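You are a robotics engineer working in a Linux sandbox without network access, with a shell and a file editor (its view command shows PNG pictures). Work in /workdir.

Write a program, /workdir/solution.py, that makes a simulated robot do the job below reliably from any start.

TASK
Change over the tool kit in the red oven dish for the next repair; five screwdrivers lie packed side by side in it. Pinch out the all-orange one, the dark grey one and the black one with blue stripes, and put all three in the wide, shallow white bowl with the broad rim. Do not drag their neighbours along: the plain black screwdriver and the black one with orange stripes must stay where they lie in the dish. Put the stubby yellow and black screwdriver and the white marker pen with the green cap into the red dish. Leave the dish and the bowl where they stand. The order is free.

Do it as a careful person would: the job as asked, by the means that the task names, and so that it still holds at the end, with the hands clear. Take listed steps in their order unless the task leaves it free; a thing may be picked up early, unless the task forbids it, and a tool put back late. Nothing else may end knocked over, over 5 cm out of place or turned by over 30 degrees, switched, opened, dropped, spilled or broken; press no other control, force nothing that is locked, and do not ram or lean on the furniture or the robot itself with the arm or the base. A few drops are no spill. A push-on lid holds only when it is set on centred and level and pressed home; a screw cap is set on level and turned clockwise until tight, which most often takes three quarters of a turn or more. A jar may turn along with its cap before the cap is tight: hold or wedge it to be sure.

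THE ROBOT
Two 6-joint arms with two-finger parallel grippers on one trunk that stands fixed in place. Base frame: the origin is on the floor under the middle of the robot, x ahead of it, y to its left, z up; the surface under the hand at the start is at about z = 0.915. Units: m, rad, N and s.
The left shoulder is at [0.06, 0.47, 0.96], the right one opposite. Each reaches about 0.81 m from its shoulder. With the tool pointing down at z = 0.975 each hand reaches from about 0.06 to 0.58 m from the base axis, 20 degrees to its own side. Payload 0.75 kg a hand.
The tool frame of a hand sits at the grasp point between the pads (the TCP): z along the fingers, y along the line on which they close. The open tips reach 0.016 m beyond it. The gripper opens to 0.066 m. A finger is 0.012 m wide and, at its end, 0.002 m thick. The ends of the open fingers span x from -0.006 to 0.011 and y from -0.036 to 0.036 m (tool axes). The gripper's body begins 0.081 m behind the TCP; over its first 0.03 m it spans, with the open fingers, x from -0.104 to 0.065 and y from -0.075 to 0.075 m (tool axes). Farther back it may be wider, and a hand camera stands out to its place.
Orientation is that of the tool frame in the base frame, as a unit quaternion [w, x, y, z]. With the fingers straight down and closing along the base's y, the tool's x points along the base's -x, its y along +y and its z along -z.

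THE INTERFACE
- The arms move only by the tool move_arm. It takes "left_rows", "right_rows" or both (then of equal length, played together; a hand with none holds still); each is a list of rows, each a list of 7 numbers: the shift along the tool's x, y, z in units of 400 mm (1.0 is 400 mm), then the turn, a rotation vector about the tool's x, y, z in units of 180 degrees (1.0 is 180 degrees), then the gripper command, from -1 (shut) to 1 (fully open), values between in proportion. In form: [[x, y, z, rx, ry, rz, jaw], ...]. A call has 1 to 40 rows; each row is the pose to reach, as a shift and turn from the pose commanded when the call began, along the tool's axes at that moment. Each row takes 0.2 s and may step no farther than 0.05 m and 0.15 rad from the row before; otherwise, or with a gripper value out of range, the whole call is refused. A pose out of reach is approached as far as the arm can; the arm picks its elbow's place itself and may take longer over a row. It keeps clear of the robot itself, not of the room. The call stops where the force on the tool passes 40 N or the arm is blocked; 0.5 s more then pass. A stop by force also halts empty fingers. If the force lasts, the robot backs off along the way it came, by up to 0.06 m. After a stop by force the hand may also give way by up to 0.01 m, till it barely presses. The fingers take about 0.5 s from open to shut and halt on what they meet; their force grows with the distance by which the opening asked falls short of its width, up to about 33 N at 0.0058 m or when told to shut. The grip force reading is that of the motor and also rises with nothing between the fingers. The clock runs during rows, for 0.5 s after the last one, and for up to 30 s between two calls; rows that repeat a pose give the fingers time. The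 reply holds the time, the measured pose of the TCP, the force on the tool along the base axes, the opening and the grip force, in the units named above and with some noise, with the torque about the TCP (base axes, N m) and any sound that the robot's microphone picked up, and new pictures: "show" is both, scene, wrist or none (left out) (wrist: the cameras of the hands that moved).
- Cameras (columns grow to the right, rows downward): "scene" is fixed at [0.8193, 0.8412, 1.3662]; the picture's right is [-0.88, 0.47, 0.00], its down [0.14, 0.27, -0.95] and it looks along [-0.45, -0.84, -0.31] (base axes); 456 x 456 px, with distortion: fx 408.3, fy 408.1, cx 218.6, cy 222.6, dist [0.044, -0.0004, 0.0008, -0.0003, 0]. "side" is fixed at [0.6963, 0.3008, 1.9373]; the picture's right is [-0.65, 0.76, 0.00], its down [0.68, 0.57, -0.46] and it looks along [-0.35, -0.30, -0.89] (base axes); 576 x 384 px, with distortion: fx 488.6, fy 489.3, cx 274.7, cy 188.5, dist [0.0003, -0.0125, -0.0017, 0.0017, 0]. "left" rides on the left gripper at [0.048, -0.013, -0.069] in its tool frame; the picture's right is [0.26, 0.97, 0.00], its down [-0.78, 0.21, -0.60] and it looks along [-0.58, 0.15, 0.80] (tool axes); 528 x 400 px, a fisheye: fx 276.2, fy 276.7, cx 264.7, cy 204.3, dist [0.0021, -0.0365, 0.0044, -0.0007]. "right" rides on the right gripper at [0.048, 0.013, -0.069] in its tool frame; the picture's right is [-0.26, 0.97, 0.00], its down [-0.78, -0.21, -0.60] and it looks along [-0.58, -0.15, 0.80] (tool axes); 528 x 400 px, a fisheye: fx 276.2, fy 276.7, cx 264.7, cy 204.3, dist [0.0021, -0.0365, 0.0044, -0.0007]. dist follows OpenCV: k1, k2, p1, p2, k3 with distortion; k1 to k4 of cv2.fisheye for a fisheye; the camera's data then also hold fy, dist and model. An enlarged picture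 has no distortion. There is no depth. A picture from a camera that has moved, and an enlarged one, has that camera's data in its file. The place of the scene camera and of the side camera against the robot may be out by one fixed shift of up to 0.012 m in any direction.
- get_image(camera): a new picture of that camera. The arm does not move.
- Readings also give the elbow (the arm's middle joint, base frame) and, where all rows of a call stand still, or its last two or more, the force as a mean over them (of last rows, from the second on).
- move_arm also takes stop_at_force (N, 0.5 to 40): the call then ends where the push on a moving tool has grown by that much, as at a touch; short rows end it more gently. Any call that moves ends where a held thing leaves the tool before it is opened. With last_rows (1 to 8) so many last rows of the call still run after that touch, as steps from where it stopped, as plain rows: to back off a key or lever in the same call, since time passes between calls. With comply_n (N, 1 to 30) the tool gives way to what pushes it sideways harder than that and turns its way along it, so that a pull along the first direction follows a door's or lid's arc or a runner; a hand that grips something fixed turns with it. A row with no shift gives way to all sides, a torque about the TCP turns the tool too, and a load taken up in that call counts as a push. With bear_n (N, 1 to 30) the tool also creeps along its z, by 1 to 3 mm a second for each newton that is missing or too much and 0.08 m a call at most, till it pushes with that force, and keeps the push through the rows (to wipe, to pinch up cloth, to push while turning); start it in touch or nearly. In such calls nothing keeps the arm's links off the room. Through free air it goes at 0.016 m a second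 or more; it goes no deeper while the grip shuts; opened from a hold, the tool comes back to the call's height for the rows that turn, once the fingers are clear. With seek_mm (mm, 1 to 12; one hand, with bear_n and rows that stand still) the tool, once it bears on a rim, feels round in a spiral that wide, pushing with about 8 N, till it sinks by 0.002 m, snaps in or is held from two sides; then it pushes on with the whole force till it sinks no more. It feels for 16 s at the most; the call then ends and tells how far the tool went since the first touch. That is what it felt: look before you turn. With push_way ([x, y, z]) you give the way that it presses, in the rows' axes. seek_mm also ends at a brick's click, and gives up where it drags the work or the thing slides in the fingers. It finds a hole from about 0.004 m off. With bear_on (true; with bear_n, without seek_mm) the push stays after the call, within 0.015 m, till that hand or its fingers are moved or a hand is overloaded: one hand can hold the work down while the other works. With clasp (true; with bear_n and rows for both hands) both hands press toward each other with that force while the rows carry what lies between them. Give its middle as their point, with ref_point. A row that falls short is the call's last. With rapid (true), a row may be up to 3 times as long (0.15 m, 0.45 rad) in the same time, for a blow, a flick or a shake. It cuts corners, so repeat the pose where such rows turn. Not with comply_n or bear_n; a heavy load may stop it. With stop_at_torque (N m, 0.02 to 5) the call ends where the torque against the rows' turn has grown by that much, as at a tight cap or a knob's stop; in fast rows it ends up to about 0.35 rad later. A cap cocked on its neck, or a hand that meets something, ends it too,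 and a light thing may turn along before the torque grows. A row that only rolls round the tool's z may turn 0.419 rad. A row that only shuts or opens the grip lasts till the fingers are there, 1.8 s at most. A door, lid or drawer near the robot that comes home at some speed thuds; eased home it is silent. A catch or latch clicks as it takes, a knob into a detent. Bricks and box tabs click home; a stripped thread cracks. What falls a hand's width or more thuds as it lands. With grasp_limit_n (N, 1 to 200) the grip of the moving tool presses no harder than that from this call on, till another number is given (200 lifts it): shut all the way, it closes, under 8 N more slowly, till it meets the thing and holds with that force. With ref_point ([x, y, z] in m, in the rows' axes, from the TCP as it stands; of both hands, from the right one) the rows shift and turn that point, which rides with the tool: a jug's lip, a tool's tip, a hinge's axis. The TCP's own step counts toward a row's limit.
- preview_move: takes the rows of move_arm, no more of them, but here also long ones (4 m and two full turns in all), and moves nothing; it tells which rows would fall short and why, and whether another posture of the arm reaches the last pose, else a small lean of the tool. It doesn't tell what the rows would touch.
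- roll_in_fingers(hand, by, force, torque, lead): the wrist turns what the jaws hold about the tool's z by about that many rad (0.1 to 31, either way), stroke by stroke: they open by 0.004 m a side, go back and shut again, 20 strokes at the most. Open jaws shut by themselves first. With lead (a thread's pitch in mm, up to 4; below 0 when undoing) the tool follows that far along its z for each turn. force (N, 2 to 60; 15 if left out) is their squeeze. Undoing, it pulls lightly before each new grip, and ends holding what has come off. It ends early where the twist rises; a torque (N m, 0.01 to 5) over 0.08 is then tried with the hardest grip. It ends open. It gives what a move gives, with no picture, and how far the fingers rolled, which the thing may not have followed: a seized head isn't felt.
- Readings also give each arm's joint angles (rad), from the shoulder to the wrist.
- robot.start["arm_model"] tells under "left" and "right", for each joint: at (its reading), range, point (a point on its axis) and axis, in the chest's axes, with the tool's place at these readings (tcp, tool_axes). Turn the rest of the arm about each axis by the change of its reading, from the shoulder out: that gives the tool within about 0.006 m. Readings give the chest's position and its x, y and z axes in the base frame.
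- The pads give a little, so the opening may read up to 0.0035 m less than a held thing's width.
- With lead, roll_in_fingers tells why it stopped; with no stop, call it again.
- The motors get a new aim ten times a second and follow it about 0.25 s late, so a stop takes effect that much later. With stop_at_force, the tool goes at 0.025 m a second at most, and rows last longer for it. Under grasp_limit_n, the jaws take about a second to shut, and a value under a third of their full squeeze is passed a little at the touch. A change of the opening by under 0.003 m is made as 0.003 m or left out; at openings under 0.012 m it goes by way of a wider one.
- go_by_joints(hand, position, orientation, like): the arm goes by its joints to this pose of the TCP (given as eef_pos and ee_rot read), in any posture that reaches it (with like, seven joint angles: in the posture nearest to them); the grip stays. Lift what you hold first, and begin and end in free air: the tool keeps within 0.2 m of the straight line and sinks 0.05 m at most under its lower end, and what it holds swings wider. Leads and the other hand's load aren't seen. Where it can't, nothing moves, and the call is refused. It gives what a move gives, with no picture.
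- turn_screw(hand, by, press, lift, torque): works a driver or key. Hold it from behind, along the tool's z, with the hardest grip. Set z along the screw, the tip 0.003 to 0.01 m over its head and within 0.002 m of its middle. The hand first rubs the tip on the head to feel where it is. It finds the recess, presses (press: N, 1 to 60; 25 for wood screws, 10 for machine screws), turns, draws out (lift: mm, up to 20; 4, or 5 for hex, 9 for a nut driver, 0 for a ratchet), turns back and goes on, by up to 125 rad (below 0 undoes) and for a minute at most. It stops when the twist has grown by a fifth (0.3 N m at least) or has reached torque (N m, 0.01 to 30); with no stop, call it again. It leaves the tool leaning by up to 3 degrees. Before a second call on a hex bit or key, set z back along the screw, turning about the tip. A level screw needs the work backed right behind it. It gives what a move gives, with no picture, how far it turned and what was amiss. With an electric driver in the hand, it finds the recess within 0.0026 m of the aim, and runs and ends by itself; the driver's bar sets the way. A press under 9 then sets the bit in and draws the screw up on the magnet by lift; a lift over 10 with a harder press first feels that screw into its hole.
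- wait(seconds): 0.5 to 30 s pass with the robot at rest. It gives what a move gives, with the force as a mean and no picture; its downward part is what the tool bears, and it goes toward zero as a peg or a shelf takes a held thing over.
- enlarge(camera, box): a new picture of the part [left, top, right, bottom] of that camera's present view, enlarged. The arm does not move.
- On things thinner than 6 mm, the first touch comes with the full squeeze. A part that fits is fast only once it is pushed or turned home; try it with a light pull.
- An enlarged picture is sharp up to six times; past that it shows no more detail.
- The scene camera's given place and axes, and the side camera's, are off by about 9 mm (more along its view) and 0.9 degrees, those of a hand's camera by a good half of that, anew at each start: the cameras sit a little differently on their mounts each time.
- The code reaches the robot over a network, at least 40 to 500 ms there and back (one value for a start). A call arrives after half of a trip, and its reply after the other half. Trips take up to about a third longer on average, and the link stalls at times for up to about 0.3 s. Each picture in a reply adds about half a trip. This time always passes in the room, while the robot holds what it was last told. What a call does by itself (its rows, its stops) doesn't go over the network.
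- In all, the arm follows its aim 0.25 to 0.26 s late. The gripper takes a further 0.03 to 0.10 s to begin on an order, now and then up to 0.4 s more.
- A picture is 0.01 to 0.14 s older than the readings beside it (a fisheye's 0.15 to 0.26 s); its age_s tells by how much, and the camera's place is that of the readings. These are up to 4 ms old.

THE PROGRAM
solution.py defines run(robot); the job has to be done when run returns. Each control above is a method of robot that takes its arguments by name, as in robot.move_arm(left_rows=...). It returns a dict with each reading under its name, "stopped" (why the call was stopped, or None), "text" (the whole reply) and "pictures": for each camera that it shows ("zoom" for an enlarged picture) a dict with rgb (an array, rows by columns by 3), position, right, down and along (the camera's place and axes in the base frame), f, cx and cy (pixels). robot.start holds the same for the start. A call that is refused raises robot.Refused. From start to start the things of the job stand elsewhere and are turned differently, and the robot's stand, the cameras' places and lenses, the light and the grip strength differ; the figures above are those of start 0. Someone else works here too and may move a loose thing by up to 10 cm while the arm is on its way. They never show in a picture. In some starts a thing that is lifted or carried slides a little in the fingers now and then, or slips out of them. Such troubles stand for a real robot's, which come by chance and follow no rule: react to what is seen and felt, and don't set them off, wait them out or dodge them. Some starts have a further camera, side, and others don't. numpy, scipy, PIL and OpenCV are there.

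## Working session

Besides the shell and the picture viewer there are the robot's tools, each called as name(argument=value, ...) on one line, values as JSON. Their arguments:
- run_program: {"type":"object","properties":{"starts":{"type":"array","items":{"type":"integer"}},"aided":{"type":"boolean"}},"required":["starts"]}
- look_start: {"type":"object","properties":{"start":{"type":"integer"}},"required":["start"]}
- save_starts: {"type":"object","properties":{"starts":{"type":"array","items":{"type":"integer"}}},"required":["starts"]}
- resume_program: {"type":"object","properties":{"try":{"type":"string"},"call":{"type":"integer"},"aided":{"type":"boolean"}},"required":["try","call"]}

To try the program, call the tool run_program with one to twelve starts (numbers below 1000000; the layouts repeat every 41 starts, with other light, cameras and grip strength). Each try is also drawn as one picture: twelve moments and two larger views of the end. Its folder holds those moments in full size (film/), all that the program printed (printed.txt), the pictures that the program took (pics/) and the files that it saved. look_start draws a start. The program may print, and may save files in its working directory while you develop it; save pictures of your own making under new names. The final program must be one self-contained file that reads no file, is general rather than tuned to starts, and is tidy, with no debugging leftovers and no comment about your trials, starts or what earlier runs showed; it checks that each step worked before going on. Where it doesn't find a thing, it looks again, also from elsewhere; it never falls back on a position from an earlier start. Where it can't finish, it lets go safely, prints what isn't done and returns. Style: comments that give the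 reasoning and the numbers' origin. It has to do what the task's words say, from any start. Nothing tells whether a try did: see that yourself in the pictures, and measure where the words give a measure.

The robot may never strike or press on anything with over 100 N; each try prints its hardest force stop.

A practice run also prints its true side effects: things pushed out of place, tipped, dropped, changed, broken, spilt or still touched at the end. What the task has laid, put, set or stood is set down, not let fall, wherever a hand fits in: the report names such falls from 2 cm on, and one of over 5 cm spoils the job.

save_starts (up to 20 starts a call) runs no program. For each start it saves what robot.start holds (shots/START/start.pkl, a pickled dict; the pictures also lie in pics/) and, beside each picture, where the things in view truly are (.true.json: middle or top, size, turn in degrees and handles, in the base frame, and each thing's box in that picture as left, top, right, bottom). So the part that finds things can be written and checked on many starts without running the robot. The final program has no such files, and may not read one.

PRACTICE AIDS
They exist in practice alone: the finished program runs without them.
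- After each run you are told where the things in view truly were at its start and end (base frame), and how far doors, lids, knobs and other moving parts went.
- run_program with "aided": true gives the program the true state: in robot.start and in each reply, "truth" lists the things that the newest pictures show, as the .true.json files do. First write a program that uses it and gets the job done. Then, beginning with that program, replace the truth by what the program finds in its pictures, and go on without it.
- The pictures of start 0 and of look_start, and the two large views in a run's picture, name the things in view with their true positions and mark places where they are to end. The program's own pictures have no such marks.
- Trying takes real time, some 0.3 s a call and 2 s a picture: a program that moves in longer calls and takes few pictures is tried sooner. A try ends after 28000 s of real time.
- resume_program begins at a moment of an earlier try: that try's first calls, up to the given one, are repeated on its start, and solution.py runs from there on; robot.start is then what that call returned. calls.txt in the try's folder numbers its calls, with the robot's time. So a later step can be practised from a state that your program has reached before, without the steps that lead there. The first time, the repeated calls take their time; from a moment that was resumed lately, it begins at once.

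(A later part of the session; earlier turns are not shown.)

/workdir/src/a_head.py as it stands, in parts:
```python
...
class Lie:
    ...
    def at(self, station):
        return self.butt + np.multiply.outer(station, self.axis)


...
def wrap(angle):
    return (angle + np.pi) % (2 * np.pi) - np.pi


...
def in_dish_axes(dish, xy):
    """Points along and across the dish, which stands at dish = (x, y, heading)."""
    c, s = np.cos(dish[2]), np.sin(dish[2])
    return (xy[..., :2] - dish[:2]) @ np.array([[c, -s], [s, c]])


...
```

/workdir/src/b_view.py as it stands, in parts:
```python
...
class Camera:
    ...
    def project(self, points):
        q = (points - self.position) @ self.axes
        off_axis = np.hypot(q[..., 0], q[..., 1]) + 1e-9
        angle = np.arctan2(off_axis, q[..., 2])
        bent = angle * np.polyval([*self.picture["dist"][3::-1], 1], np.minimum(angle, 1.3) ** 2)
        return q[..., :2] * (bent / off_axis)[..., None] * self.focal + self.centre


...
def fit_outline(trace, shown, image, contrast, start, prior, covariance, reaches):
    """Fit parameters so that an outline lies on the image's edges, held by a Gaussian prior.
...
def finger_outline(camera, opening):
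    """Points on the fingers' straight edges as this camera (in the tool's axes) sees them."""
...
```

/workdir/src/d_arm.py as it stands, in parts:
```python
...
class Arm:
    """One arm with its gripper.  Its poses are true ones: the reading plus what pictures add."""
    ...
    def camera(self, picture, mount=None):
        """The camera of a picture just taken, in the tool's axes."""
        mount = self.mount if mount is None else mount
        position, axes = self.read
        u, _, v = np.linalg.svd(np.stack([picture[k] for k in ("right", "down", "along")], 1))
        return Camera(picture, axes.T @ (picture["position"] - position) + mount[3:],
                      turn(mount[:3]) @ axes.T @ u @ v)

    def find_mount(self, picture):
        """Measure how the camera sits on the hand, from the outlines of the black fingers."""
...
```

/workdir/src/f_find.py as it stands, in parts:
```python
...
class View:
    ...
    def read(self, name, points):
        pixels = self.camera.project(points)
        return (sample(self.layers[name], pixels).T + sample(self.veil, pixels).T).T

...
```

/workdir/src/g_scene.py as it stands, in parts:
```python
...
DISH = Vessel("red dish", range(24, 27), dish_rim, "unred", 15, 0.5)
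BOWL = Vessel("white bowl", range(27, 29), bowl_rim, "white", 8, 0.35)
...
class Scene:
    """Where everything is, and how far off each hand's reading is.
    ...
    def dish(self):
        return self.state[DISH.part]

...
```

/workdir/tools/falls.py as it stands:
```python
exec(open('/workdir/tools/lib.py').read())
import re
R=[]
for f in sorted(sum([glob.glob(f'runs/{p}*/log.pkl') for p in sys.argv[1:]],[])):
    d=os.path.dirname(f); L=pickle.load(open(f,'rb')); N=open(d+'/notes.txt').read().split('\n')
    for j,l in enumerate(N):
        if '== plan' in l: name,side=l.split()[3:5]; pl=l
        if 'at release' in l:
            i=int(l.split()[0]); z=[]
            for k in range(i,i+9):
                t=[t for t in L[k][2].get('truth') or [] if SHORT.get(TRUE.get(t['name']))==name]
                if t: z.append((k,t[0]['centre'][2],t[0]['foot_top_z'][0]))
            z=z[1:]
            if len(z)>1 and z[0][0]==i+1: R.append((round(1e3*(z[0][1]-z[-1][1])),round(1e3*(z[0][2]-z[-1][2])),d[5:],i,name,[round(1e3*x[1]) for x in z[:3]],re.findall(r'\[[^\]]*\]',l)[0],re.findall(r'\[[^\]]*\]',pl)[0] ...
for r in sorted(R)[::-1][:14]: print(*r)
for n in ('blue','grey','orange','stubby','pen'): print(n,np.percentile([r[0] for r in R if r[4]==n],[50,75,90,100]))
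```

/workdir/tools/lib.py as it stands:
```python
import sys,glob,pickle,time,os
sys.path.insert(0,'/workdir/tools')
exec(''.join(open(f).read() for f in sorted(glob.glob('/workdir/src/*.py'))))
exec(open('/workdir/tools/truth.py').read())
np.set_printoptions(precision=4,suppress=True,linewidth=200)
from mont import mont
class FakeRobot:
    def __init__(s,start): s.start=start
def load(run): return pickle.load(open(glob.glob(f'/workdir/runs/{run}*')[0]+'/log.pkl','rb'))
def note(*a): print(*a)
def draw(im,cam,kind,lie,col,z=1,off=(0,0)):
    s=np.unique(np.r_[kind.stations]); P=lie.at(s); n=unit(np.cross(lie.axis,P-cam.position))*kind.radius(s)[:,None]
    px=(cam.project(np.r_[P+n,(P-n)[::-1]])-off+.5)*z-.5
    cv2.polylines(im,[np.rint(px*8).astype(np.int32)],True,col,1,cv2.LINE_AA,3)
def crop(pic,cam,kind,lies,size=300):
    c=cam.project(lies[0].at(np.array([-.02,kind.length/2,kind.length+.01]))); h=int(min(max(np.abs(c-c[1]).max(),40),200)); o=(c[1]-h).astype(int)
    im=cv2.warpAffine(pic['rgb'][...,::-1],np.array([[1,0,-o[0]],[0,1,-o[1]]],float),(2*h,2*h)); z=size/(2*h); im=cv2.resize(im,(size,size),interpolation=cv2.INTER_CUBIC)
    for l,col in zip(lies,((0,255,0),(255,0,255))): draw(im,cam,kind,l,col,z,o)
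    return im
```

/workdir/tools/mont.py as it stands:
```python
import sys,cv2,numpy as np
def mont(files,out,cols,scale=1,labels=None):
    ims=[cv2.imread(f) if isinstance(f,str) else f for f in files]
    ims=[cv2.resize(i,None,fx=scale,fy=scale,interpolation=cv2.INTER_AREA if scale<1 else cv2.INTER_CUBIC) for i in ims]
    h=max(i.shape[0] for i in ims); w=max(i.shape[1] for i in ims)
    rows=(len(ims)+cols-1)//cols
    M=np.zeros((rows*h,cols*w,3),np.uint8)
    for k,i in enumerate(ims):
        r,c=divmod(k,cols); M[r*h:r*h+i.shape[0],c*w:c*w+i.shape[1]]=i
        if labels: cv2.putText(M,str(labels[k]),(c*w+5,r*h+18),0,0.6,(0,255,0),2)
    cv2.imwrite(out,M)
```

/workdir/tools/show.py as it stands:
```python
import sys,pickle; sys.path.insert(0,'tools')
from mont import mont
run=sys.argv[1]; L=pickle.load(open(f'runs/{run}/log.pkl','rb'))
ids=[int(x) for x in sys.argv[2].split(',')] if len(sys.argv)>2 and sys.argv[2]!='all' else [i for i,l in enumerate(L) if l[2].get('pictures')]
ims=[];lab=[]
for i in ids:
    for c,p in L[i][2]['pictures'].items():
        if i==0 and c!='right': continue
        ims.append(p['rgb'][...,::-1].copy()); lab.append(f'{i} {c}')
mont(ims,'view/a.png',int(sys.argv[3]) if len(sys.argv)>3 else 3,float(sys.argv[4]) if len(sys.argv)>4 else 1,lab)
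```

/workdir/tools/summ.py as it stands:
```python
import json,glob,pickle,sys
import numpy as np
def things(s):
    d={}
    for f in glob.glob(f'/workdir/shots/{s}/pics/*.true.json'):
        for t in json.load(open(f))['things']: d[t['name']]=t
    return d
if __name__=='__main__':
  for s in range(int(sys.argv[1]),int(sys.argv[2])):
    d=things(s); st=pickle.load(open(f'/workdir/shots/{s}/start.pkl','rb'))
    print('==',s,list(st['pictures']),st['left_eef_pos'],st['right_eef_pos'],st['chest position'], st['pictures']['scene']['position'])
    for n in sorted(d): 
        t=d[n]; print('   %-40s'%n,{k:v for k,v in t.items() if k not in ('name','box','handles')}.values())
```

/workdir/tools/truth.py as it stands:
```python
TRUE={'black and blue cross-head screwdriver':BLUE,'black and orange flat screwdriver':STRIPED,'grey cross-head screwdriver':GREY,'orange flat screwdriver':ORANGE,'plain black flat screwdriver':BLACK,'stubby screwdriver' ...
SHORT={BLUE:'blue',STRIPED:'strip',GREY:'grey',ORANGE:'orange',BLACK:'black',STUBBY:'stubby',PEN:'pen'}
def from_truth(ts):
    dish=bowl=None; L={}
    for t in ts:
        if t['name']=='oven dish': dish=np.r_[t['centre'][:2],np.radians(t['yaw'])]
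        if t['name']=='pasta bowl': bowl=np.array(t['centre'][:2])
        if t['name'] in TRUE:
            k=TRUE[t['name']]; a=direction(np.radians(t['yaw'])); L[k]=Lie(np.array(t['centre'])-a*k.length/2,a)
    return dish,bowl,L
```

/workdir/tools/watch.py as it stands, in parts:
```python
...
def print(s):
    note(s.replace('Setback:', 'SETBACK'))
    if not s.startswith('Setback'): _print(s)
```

run_program(starts=[412,418,229,219,22], aided=true)

```text
start 412: the program ran to its end; ended at 263 s after 129 calls; force stops 0; side effects: none; picture: runs/032_start412/film.png
truly, at the start (base frame, m): grey cross-head screwdriver middle [0.382, -0.07, 0.936], turned -90.0 degrees; pasta bowl middle [0.63, -0.078, 0.937], turned 173.0 degrees; black and blue cross-head screwdriver middle [0.45, -0.08, 0.937], turned -90.0 degrees; orange flat screwdriver middle [0.347, -0.065, 0.935], turned -90.0 degrees; stubby screwdriver middle [0.626, -0.257, 0.931], turned 42.0 degrees; oven dish middle [0.38, -0.08, 0.945], turned -90.0 degrees; marker pen middle [0.399, 0.136, 0.924], turned 171.0 degrees; plain black flat screwdriver middle [0.312, -0.07, 0.936], turned -90.0 degrees; black and orange flat screwdriver middle [0.416, -0.078, 0.935], turned -90.0 degrees; long cross-head screwdriver middle [0.528, 0.563, 0.928], turned -87.0 degrees; probe thermometer middle [0.575, 0.555, 0.923], turned -90.0 degrees; black probe middle [0.589, 0.295, 0.921], turned 180.0 degrees; multimeter dial middle [0.579, 0.22, 0.95], turned to -60.0 degrees (shut -60.0, open 60.0)
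truly, at the end (base frame, m): grey cross-head screwdriver middle [0.579, -0.101, 0.953], turned 170.0 degrees; pasta bowl middle [0.629, -0.079, 0.937], turned 174.0 degrees; black and blue cross-head screwdriver middle [0.585, -0.065, 0.953], turned 165.0 degrees; orange flat screwdriver middle [0.599, -0.037, 0.95], turned 168.0 degrees; stubby screwdriver middle [0.331, -0.118, 0.935], turned 91.0 degrees; oven dish middle [0.38, -0.08, 0.945], turned -90.0 degrees; marker pen middle [0.357, -0.021, 0.93], turned 106.0 degrees; long cross-head screwdriver middle [0.528, 0.563, 0.928], turned -87.0 degrees; multimeter dial middle [0.579, 0.22, 0.95], turned to -60.0 degrees (shut -60.0, open 60.0); black probe middle [0.589, 0.295, 0.921], turned 180.0 degrees; probe thermometer middle [0.575, 0.555, 0.923], turned -90.0 degrees; multimeter middle [0.6, 0.22, 0.93], turned -90.0 degrees
truly, parts that move: multimeter dial turns from -60 (shut) to 60 (open) degrees: -60 at the start, -60 to -60 on the way, -60 at the end

start 418: the program ran to its end; ended at 241 s after 120 calls; force stops 0; side effects: none; picture: runs/032_start418/film.png
truly, at the start (base frame, m): grey cross-head screwdriver middle [0.432, -0.07, 0.936], turned -90.0 degrees; pasta bowl middle [0.67, -0.08, 0.937], turned -90.0 degrees; black and blue cross-head screwdriver middle [0.5, -0.08, 0.937], turned -90.0 degrees; orange flat screwdriver middle [0.397, -0.065, 0.935], turned -90.0 degrees; stubby screwdriver middle [0.652, -0.276, 0.931], turned -53.0 degrees; oven dish middle [0.43, -0.08, 0.945], turned -90.0 degrees; marker pen middle [0.298, 0.218, 0.924], turned 98.0 degrees; plain black flat screwdriver middle [0.362, -0.07, 0.936], turned -90.0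 degrees; black and orange flat screwdriver middle [0.466, -0.078, 0.935], turned -90.0 degrees; multimeter dial middle [0.629, 0.22, 0.95], turned to -60.0 degrees (shut -60.0, open 60.0); red probe middle [0.639, 0.145, 0.921], turned -180.0 degrees
truly, at the end (base frame, m): grey cross-head screwdriver middle [0.643, -0.107, 0.951], turned -124.0 degrees; pasta bowl middle [0.669, -0.081, 0.937], turned -90.0 degrees; black and blue cross-head screwdriver middle [0.654, -0.143, 0.955], turned -128.0 degrees; orange flat screwdriver middle [0.62, -0.091, 0.95], turned -124.0 degrees; stubby screwdriver middle [0.404, -0.143, 0.935], turned -62.0 degrees; oven dish middle [0.43, -0.08, 0.945], turned -90.0 degrees; marker pen middle [0.418, -0.028, 0.93], turned 105.0 degrees; long cross-head screwdriver middle [0.578, 0.563, 0.928], turned -87.0 degrees
truly, parts that move: multimeter dial turns from -60 (shut) to 60 (open) degrees: -60 at the start, -60 to -60 on the way, -60 at the end; centre right drawer slides from 0 (shut) to 420 (open) mm: 0 at the start, 0 to 0 on the way, 0 at the end; centre left drawer slides from 0 (shut) to 420 (open) mm: 0 at the start, 0 to 0 on the way, 0 at the end

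start 229: the program ran to its end; ended at 238 s after 122 calls; force stops 0; side effects: none; picture: runs/032_start229/film.png
truly, at the start (base frame, m): grey cross-head screwdriver middle [0.382, -0.02, 0.936], turned -90.0 degrees; pasta bowl middle [0.62, -0.03, 0.937], turned -90.0 degrees; black and blue cross-head screwdriver middle [0.45, -0.03, 0.937], turned -90.0 degrees; orange flat screwdriver middle [0.347, -0.015, 0.935], turned -90.0 degrees; stubby screwdriver middle [0.658, -0.196, 0.931], turned 27.0 degrees; oven dish middle [0.38, -0.03, 0.945], turned -90.0 degrees; marker pen middle [0.295, 0.272, 0.924], turned 130.0 degrees; plain black flat screwdriver middle [0.312, -0.02, 0.936], turned -90.0 degrees; black and orange flat screwdriver middle [0.416, -0.028, 0.935], turned -90.0 degrees; multimeter dial middle [0.579, 0.27, 0.95], turned to -60.0 degrees (shut -60.0, open 60.0); red probe middle [0.589, 0.195, 0.921], turned -180.0 degrees; multimeter middle [0.6, 0.27, 0.93], turned -90.0 degrees
truly, at the end (base frame, m): grey cross-head screwdriver middle [0.58, -0.056, 0.952], turned -117.0 degrees; pasta bowl middle [0.62, -0.03, 0.937], turned -90.0 degrees; black and blue cross-head screwdriver middle [0.597, -0.087, 0.955], turned -118.0 degrees; orange flat screwdriver middle [0.633, -0.081, 0.951], turned -119.0 degrees; stubby screwdriver middle [0.381, -0.114, 0.935], turned -44.0 degrees; oven dish middle [0.38, -0.03, 0.945], turned -90.0 degrees; marker pen middle [0.368, 0.028, 0.93], turned 90.0 degrees; multimeter dial middle [0.579, 0.27, 0.95], turned to -60.0 degrees (shut -60.0, open 60.0); long cross-head screwdriver middle [0.528, 0.613, 0.928], turned -87.0 degrees; multimeter middle [0.6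, 0.27, 0.93], turned -90.0 degrees; probe thermometer middle [0.575, 0.605, 0.923], turned -90.0 degrees
truly, parts that move: multimeter dial turns from -60 (shut) to 60 (open) degrees: -60 at the start, -60 to -60 on the way, -60 at the end

start 219: the program ran to its end; ended at 312 s after 154 calls; force stops 0; side effects: none; picture: runs/032_start219/film.png
truly, at the start (base frame, m): grey cross-head screwdriver middle [0.432, -0.12, 0.936], turned -90.0 degrees; pasta bowl middle [0.693, -0.153, 0.937], turned -170.0 degrees; black and blue cross-head screwdriver middle [0.5, -0.13, 0.937], turned -90.0 degrees; orange flat screwdriver middle [0.397, -0.115, 0.935], turned -90.0 degrees; stubby screwdriver middle [0.687, -0.335, 0.931], turned 158.0 degrees; oven dish middle [0.43, -0.13, 0.945], turned -90.0 degrees; marker pen middle [0.422, 0.191, 0.924], turned 106.0 degrees; plain black flat screwdriver middle [0.362, -0.12, 0.936], turned -90.0 degrees; black and orange flat screwdriver middle [0.466, -0.128, 0.935], turned -90.0 degrees; multimeter dial middle [0.629, 0.17, 0.95], turned to -60.0 degrees (shut -60.0, open 60.0); red probe middle [0.639, 0.095, 0.921], turned -180.0 degrees; multimeter middle [0.65, 0.17, 0.93], turned -90.0 degrees
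truly, at the end (base frame, m): grey cross-head screwdriver middle [0.651, -0.173, 0.952], turned 179.0 degrees; pasta bowl middle [0.689, -0.152, 0.937], turned -166.0 degrees; black and blue cross-head screwdriver middle [0.638, -0.144, 0.954], turned 179.0 degrees; orange flat screwdriver middle [0.656, -0.116, 0.951], turned 179.0 degrees; stubby screwdriver middle [0.402, -0.189, 0.935], turned 90.0 degrees; oven dish middle [0.43, -0.13, 0.945], turned -90.0 degrees; marker pen middle [0.417, -0.074, 0.93], turned -90.0 degrees; plain black flat screwdriver middle [0.354, -0.12, 0.934], turned -90.0 degrees; black and orange flat screwdriver middle [0.458, -0.128, 0.933], turned -91.0 degrees
truly, parts that move: multimeter dial turns from -60 (shut) to 60 (open) degrees: -60 at the start, -60 to -60 on the way, -60 at the end; centre right drawer slides from 0 (shut) to 420 (open) mm: 0 at the start, 0 to 0 on the way, 0 at the end; centre left drawer slides from 0 (shut) to 420 (open) mm: 0 at the start, 0 to 0 on the way, 0 at the end

start 22: the program ran to its end; ended at 246 s after 118 calls; force stops 0; side effects: none; picture: runs/032_start22/film.png
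truly, at the start (base frame, m): grey cross-head screwdriver middle [0.432, -0.07, 0.936], turned -90.0 degrees; pasta bowl middle [0.67, -0.111, 0.937], turned 88.0 degrees; black and blue cross-head screwdriver middle [0.5, -0.08, 0.937], turned -90.0 degrees; orange flat screwdriver middle [0.397, -0.065, 0.935], turned -90.0 degrees; stubby screwdriver middle [0.663, -0.286, 0.931], turned 39.0 degrees; oven dish middle [0.43, -0.08, 0.945], turned -90.0 degrees; marker pen middle [0.35, 0.281, 0.924], turned 10.0 degrees; plain black flat screwdriver middle [0.362, -0.07, 0.936], turned -90.0 degrees; black and orange flat screwdriver middle [0.466, -0.078, 0.935], turned -90.0 degrees; multimeter dial middle [0.629, 0.22, 0.95], turned to -60.0 degrees (shut -60.0, open 60.0); red probe middle [0.639, 0.145, 0.921], turned -180.0 degrees
truly, at the end (base frame, m): grey cross-head screwdriver middle [0.625, -0.128, 0.952], turned -131.0 degrees; pasta bowl middle [0.67, -0.112, 0.937], turned 87.0 degrees; black and blue cross-head screwdriver middle [0.643, -0.154, 0.954], turned -130.0 degrees; orange flat screwdriver middle [0.676, -0.158, 0.951], turned -130.0 degrees; stubby screwdriver middle [0.413, -0.118, 0.935], turned 90.0 degrees; oven dish middle [0.43, -0.08, 0.945], turned -90.0 degrees; marker pen middle [0.403, -0.031, 0.93], turned -105.0 degrees; long cross-head screwdriver middle [0.578, 0.563, 0.928], turned -87.0 degrees
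truly, parts that move: multimeter dial turns from -60 (shut) to 60 (open) degrees: -60 at the start, -60 to -60 on the way, -60 at the end; centre right drawer slides from 0 (shut) to 420 (open) mm: 0 at the start, 0 to 0 on the way, 0 at the end; centre left drawer slides from 0 (shut) to 420 (open) mm: 0 at the start, 0 to 0 on the way, 0 at the end
```

```bash
cd /workdir && python tools/rep.py 032; python tools/falls.py 032 | tail -5
rm -rf keep/src_032; cp -r src keep/src_032
```

```text
032_start219 155 looks 34 <blue r9> 20:r[-4 1 -7] 22:bowl[-2 1 0 3] 23:bowl[-2 0 0 1] <grey r4> <orange r12> <stubby r6> 79:STOP move_arm stopped in row 1 (right hand): the held th 79:!stubby screwdriver slipped out. <stubby r1> <pen l2> 114:!marker pen is not seen where it was. <pen l3> 121:!marker pen is not seen where it was. <pen l3>
032_start22 119 looks 25 <blue r13> <grey r6> <orange r13> <stubby r2> <pen l2> 106:r[0 0 6]
032_start229 123 looks 26 <blue r12> 20:HELD[-8 4 -4] <grey r9> <orange r14> <stubby r10> <pen l1>
032_start412 130 looks 29 <blue r6> <grey r2> 46:inhand -2.29 [-8.4 0. -5.4] <orange r12> <stubby r2> <pen l7>
032_start418 121 looks 25 <blue r13> <grey r6> 40:HELD[-6 -3 9] 43:r[2 -1 5] <orange r9> 61:inhand 0.000 [-6.8 0. 2.1] <stubby r10> <pen l2> 107:r[1 -1 5]
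blue [ 7.   8.  10.4 12. ]
grey [ 9.  11.  12.2 13. ]
orange [ 6.  13.  15.4 17. ]
stubby [2.  2.  2.6 3. ]
pen [3.  4.  5.8 7. ]
```

```bash
cd /workdir && awk '$1>=106 && $1<=134' runs/032_start219/notes.txt | cut -c1-210; python - <<'E'
exec(open('/workdir/tools/lib.py').read())
L=load('032_start219'); last=None
for i,(m,kw,r) in enumerate(L):
    for t in r.get('truth') or []:
        if t['name']=='marker pen' and (t['centre'],t['yaw'])!=last: last=(t['centre'],t['yaw']); print(i,last)
E
```

```text
108 look r z=1.119 err=[ 1 60 43 -7 -5  0] lost=[] rims 0.63 0.46 bowl[-1  0] strip 0.75[0 2 0] black 0.51[ 4 -4  1] stubby 0.71[-1  1  0]
108 seek r z=1.119 err=[ 1 60 43 -7 -5  0] lost=[] rims 0.63 0.46 bowl[-1  0] strip 0.75[0 2 0] black 0.51[ 4 -4  1] stubby 0.71[-1  1  0]
108 == plan pen left 2.1766 [-0.82  0.   -0.57] [0.059 0.    0.051] [ 0.16 -0.55 -0.82] [ 1.77 -0.69  0.65 -1.81]
111 look l z=1.041 err=[ -5  66  19 -10   5   3] lost=[] rims 0.00 0.00 bowl[-1  0] pen 0.66[6 0 0]
111 seek l z=1.041 err=[ -5  66  19 -10   5   3] lost=[] rims 0.00 0.00 bowl[-1  0] pen 0.66[6 0 0]
111 again True 1.0571 [ 0.3 -6.6  0. ]
114 look l z=0.964 err=[-8 67 19 -9  5  3] lost=['pen'] rims 0.00 0.00 bowl[-1  0]
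114 SETBACK the marker pen is not seen where it was.
119 look l z=1.138 err=[38 39 56 -6  8  5] lost=['pen'] rims 0.21 0.93 bowl[-2  0]
119 seek l z=1.138 err=[38 39 56 -6  8  5] lost=[] rims 0.21 0.93 bowl[-2  0] pen 0.75[-2  0  0]
119 == plan pen left 2.6062 [ 0.77 -0.    0.64] [-0.048  0.    -0.032] [-0.17  0.62 -0.77] [1.01 0.35 1.84 0.62]
121 look l z=1.041 err=[34  5 70 -6  5  7] lost=[] rims 0.00 0.00 bowl[-2  0]
121 seek l z=1.041 err=[34  5 70 -6  5  7] lost=[] rims 0.00 0.00 bowl[-2  0]
121 SETBACK the marker pen is not seen where it was.
123 look l z=1.139 err=[40 40 55 -7  7  5] lost=[] rims 0.00 0.55 bowl[-2  0] pen 0.76[0 1 0]
123 == plan pen left 2.7166 [ 0.77 -0.    0.64] [-0.048  0.    -0.032] [-0.18  0.62 -0.77] [0.99 0.35 1.85 0.62]
125 look l z=1.044 err=[34  4 70 -6  5  7] lost=[] rims 0.00 0.00 bowl[-2  0]
125 seek l z=1.044 err=[34  4 70 -6  5  7] lost=[] rims 0.00 0.00 bowl[-2  0]
125 again False 1.2545 [0. 0. 0.]
128 look l z=0.959 err=[ 53 -10  56  -5   2   9] lost=[] rims 0.00 0.00 bowl[-2  0] pen 0.65[0 2 1]
128 again True 1.4163 [1.3 0.7 0.4]
132 at grasp [-0.1  1.2  1.8] F 8.8000
133 shut 0.0152 0.0170 33.3000
0 ([0.422, 0.191, 0.924], 106.0)
112 ([0.415, 0.239, 0.924], 106.0)
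113 ([0.414, 0.247, 0.924], 106.0)
133 ([0.417, 0.249, 0.925], 108.0)
134 ([0.417, 0.253, 0.951], 108.0)
135 ([0.42, 0.246, 1.054], 107.0)
136 ([0.412, 0.065, 1.045], -123.0)
137 ([0.414, 0.018, 1.06], -90.0)
138 ([0.415, 0.017, 1.061], -90.0)
139 ([0.415, -0.072, 1.015], -90.0)
140 ([0.416, -0.074, 0.965], -90.0)
141 ([0.417, -0.073, 0.934], -90.0)
143 ([0.417, -0.074, 0.93], -90.0)
```

```bash
cd /workdir && python tools/show.py 032_start219 121,128 2 1
```

```text
(no output)
```

View /workdir/view/a.png

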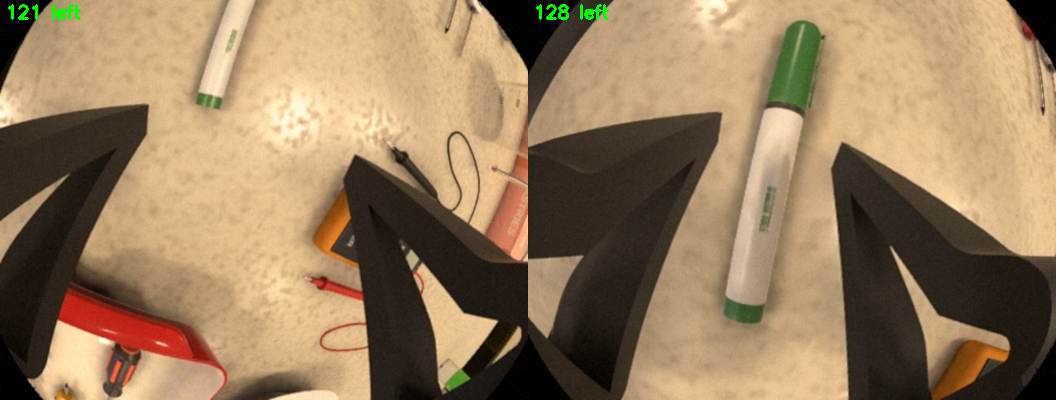

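save_starts(starts=[2000,2001,2002,2003,2004,2005,2006,2007,2008,2009,2010,2011,2012,2013,2014,2015,2016,2017,2018,2019])

```text
shots/2000: start.pkl, pics/000_scene.true.json, pics/000_right.true.json, pics/000_left.true.json, pics/000_side.true.json
shots/2001: start.pkl, pics/000_scene.true.json, pics/000_right.true.json, pics/000_left.true.json, pics/000_side.true.json
shots/2002: start.pkl, pics/000_scene.true.json, pics/000_right.true.json, pics/000_left.true.json, pics/000_side.true.json
shots/2003: start.pkl, pics/000_scene.true.json, pics/000_right.true.json, pics/000_left.true.json, pics/000_side.true.json
shots/2004: start.pkl, pics/000_scene.true.json, pics/000_right.true.json, pics/000_left.true.json, pics/000_side.true.json
shots/2005: start.pkl, pics/000_scene.true.json, pics/000_right.true.json, pics/000_left.true.json, pics/000_side.true.json
shots/2006: start.pkl, pics/000_scene.true.json, pics/000_right.true.json, pics/000_left.true.json, pics/000_side.true.json
shots/2007: start.pkl, pics/000_scene.true.json, pics/000_right.true.json, pics/000_left.true.json, pics/000_side.true.json
shots/2008: start.pkl, pics/000_scene.true.json, pics/000_right.true.json, pics/000_left.true.json, pics/000_side.true.json
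shots/2009: start.pkl, pics/000_scene.true.json, pics/000_right.true.json, pics/000_left.true.json, pics/000_side.true.json
shots/2010: start.pkl, pics/000_scene.true.json, pics/000_right.true.json, pics/000_left.true.json, pics/000_side.true.json
shots/2011: start.pkl, pics/000_scene.true.json, pics/000_right.true.json, pics/000_left.true.json, pics/000_side.true.json
shots/2012: start.pkl, pics/000_scene.true.json, pics/000_right.true.json, pics/000_left.true.json, pics/000_side.true.json
shots/2013: start.pkl, pics/000_scene.true.json, pics/000_right.true.json, pics/000_left.true.json, pics/000_side.true.json
shots/2014: start.pkl, pics/000_scene.true.json, pics/000_right.true.json, pics/000_left.true.json, pics/000_side.true.json
shots/2015: start.pkl, pics/000_scene.true.json, pics/000_right.true.json, pics/000_left.true.json, pics/000_side.true.json
shots/2016: start.pkl, pics/000_scene.true.json, pics/000_right.true.json, pics/000_left.true.json, pics/000_side.true.json
shots/2017: start.pkl, pics/000_scene.true.json, pics/000_right.true.json, pics/000_left.true.json, pics/000_side.true.json
shots/2018: start.pkl, pics/000_scene.true.json, pics/000_right.true.json, pics/000_left.true.json, pics/000_side.true.json
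shots/2019: start.pkl, pics/000_scene.true.json, pics/000_right.true.json, pics/000_left.true.json, pics/000_side.true.json
```

save_starts(starts=[2020,2021,2022,2023,2024,2025,2026,2027,2028,2029,2030,2031,2032,2033,2034,2035,2036,2037,2038,2039])

```text
shots/2020: start.pkl, pics/000_scene.true.json, pics/000_right.true.json, pics/000_left.true.json, pics/000_side.true.json
shots/2021: start.pkl, pics/000_scene.true.json, pics/000_right.true.json, pics/000_left.true.json, pics/000_side.true.json
shots/2022: start.pkl, pics/000_scene.true.json, pics/000_right.true.json, pics/000_left.true.json, pics/000_side.true.json
shots/2023: start.pkl, pics/000_scene.true.json, pics/000_right.true.json, pics/000_left.true.json, pics/000_side.true.json
shots/2024: start.pkl, pics/000_scene.true.json, pics/000_right.true.json, pics/000_left.true.json, pics/000_side.true.json
shots/2025: start.pkl, pics/000_scene.true.json, pics/000_right.true.json, pics/000_left.true.json, pics/000_side.true.json
shots/2026: start.pkl, pics/000_scene.true.json, pics/000_right.true.json, pics/000_left.true.json, pics/000_side.true.json
shots/2027: start.pkl, pics/000_scene.true.json, pics/000_right.true.json, pics/000_left.true.json, pics/000_side.true.json
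shots/2028: start.pkl, pics/000_scene.true.json, pics/000_right.true.json, pics/000_left.true.json, pics/000_side.true.json
shots/2029: start.pkl, pics/000_scene.true.json, pics/000_right.true.json, pics/000_left.true.json, pics/000_side.true.json
shots/2030: start.pkl, pics/000_scene.true.json, pics/000_right.true.json, pics/000_left.true.json, pics/000_side.true.json
shots/2031: start.pkl, pics/000_scene.true.json, pics/000_right.true.json, pics/000_left.true.json, pics/000_side.true.json
shots/2032: start.pkl, pics/000_scene.true.json, pics/000_right.true.json, pics/000_left.true.json, pics/000_side.true.json
shots/2033: start.pkl, pics/000_scene.true.json, pics/000_right.true.json, pics/000_left.true.json, pics/000_side.true.json
shots/2034: start.pkl, pics/000_scene.true.json, pics/000_right.true.json, pics/000_left.true.json, pics/000_side.true.json
shots/2035: start.pkl, pics/000_scene.true.json, pics/000_right.true.json, pics/000_left.true.json, pics/000_side.true.json
shots/2036: start.pkl, pics/000_scene.true.json, pics/000_right.true.json, pics/000_left.true.json, pics/000_side.true.json
shots/2037: start.pkl, pics/000_scene.true.json, pics/000_right.true.json, pics/000_left.true.json, pics/000_side.true.json
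shots/2038: start.pkl, pics/000_scene.true.json, pics/000_right.true.json, pics/000_left.true.json, pics/000_side.true.json
shots/2039: start.pkl, pics/000_scene.true.json, pics/000_right.true.json, pics/000_left.true.json, pics/000_side.true.json
```

```bash
cd /workdir && cat > tools/first.py <<'E'
# first.py STARTS: mount share, first-look state and picture statistics of saved starts
exec(open('/workdir/tools/lib.py').read())
from summ import things
def share(a,p):
    dark=-np.minimum(p["rgb"].max(2),140).astype(np.float32); o=finger_outline(a.camera(p),a.opening)
    return fit_outline(lambda x:[a.camera(p,x).project(q) for q in o],np.arange(6),dark,20,a.mount,np.zeros(6),np.eye(6)*.005**2,(3,))[2]
R=[]
for s in map(int,sys.argv[1:]):
    start=pickle.load(open(f'shots/{s}/start.pkl','rb')); S=Scene(FakeRobot(start)); d,b,Lt=from_truth(things(s).values())
    o=[]
    if DISH not in S.lost:
        dd=S.dish.copy(); dd[2]=d[2]+wrap(2*(dd[2]-d[2]))/2
        off=lambda p,q: np.linalg.norm(in_dish_axes(dd,p)-in_dish_axes(d,q))*1e3
        if BOWL not in S.lost: o.append(off(S.bowl,b))
        o+=[off(S.lies[k].at(k.length/2),Lt[k].at(k.length/2)) for k in S.lies]
    R.append((s,min(share(a,start['pictures'][a.side]) for a in S.arms),max(np.linalg.norm(a.mount[3:]) for a in S.arms)*1e3,DISH in S.lost,BOWL in S.lost,max(o+[0]),np.percentile(start['pictures']['right']['rgb'].max(2),70)))
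R=np.array(R,float); np.set_printoptions(precision=2)
print('dish lost',R[R[:,3]>0,0],'bowl lost',R[R[:,4]>0,0])
for name,j,sg in (('share',1,1),('mount',2,-1),('off',5,-1),('dark',6,1),('bright',6,-1)): print(name,[(int(r[0]),round(float(r[j]),2)) for r in R[np.argsort(sg*R[:,j])[:4]]])
E
python tools/first.py $(seq 2000 2039)
```

```text
dish lost [] bowl lost []
share [(2009, 0.69), (2028, 0.81), (2002, 0.82), (2016, 0.82)]
mount [(2011, 16.71), (2032, 13.47), (2025, 12.56), (2029, 12.32)]
off [(2030, 11.06), (2011, 7.38), (2021, 7.2), (2007, 5.57)]
dark [(2039, 153.0), (2002, 182.0), (2026, 187.0), (2000, 187.0)]
bright [(2009, 254.0), (2033, 254.0), (2028, 253.0), (2014, 252.0)]
```

```bash
cd /workdir && python - <<'E'
exec(open('/workdir/tools/lib.py').read())
ims=[]
for s in (2009,2039):
  start=pickle.load(open(f'shots/{s}/start.pkl','rb'))
  for side in ('left','right'):
    a=Arm(FakeRobot(start),side); p=start['pictures'][side]; a.find_mount(p); im=p['rgb'][...,::-1].copy(); c=a.camera(p); print(s,side,a.mount*1e3)
    for q in c.project(finger_outline(c,a.opening)[0])[::3]: cv2.circle(im,tuple(np.rint(q).astype(int).tolist()),1,(255,0,255),-1)
    ims.append(im)
mont(ims,'view/a.png',2,1)
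E
```

```text
2009 left [-3.6216  5.355   0.4272  3.9325 -1.2603 -0.8128]
2009 right [  4.2851  -3.1312 -16.8812   5.4739   4.5433  -0.0439]
2039 left [ 3.21   -6.8198 -4.4225 -1.8542 -5.209   7.227 ]
2039 right [-0.8642 -2.4152 -2.6635 -6.4375 -0.0737 10.4941]
```

View /workdir/view/a.png

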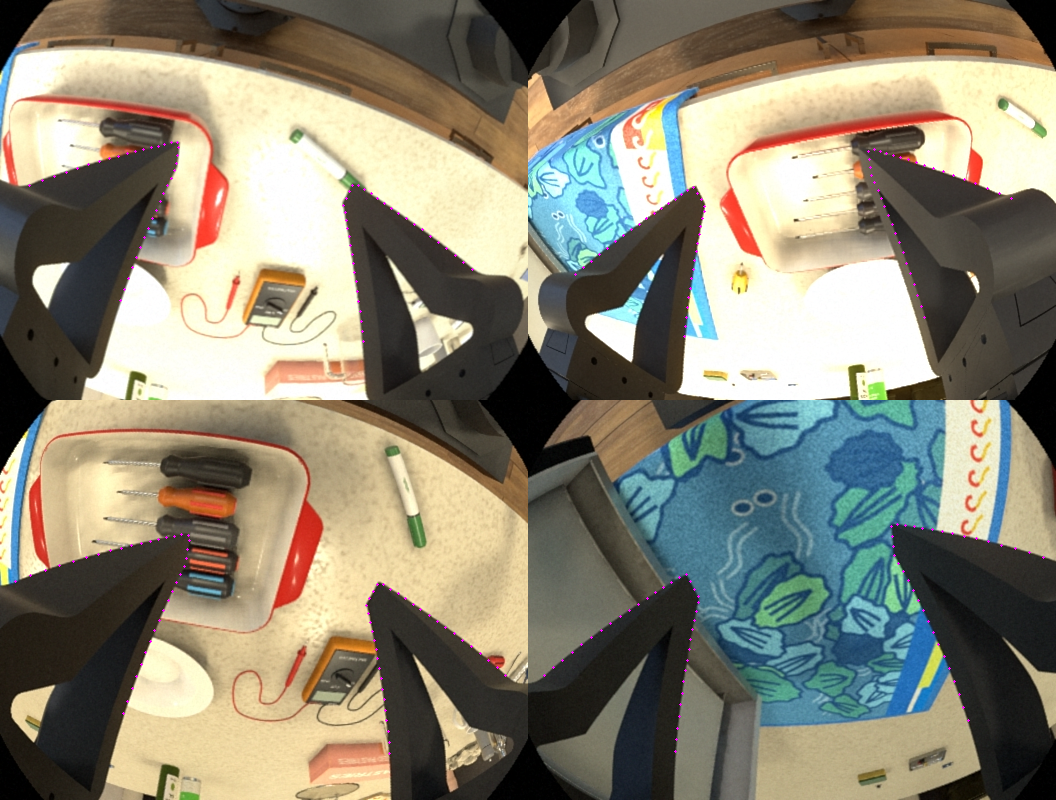

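```bash
cd /workdir; ls; cat tools/build.sh; wc -l src/*.py solution.py
```

```text
__pycache__
keep
pics
runs
shots
solution.py
src
start0
tools
view
#!/bin/sh
# build.sh [extra dev files...] : src/*.py (+ extras) -> solution.py
cd /workdir && cat src/*.py "$@" | python -c "
import sys; open('solution.py','w').write(sys.stdin.read().rstrip()+'\n')"
python -m py_compile solution.py && wc -l solution.py
   143 src/a_head.py
   142 src/b_view.py
   233 src/d_arm.py
   307 src/e_plan.py
   369 src/f_find.py
   302 src/g_scene.py
   308 src/h_job.py
  1894 solution.py
  3698 total
```

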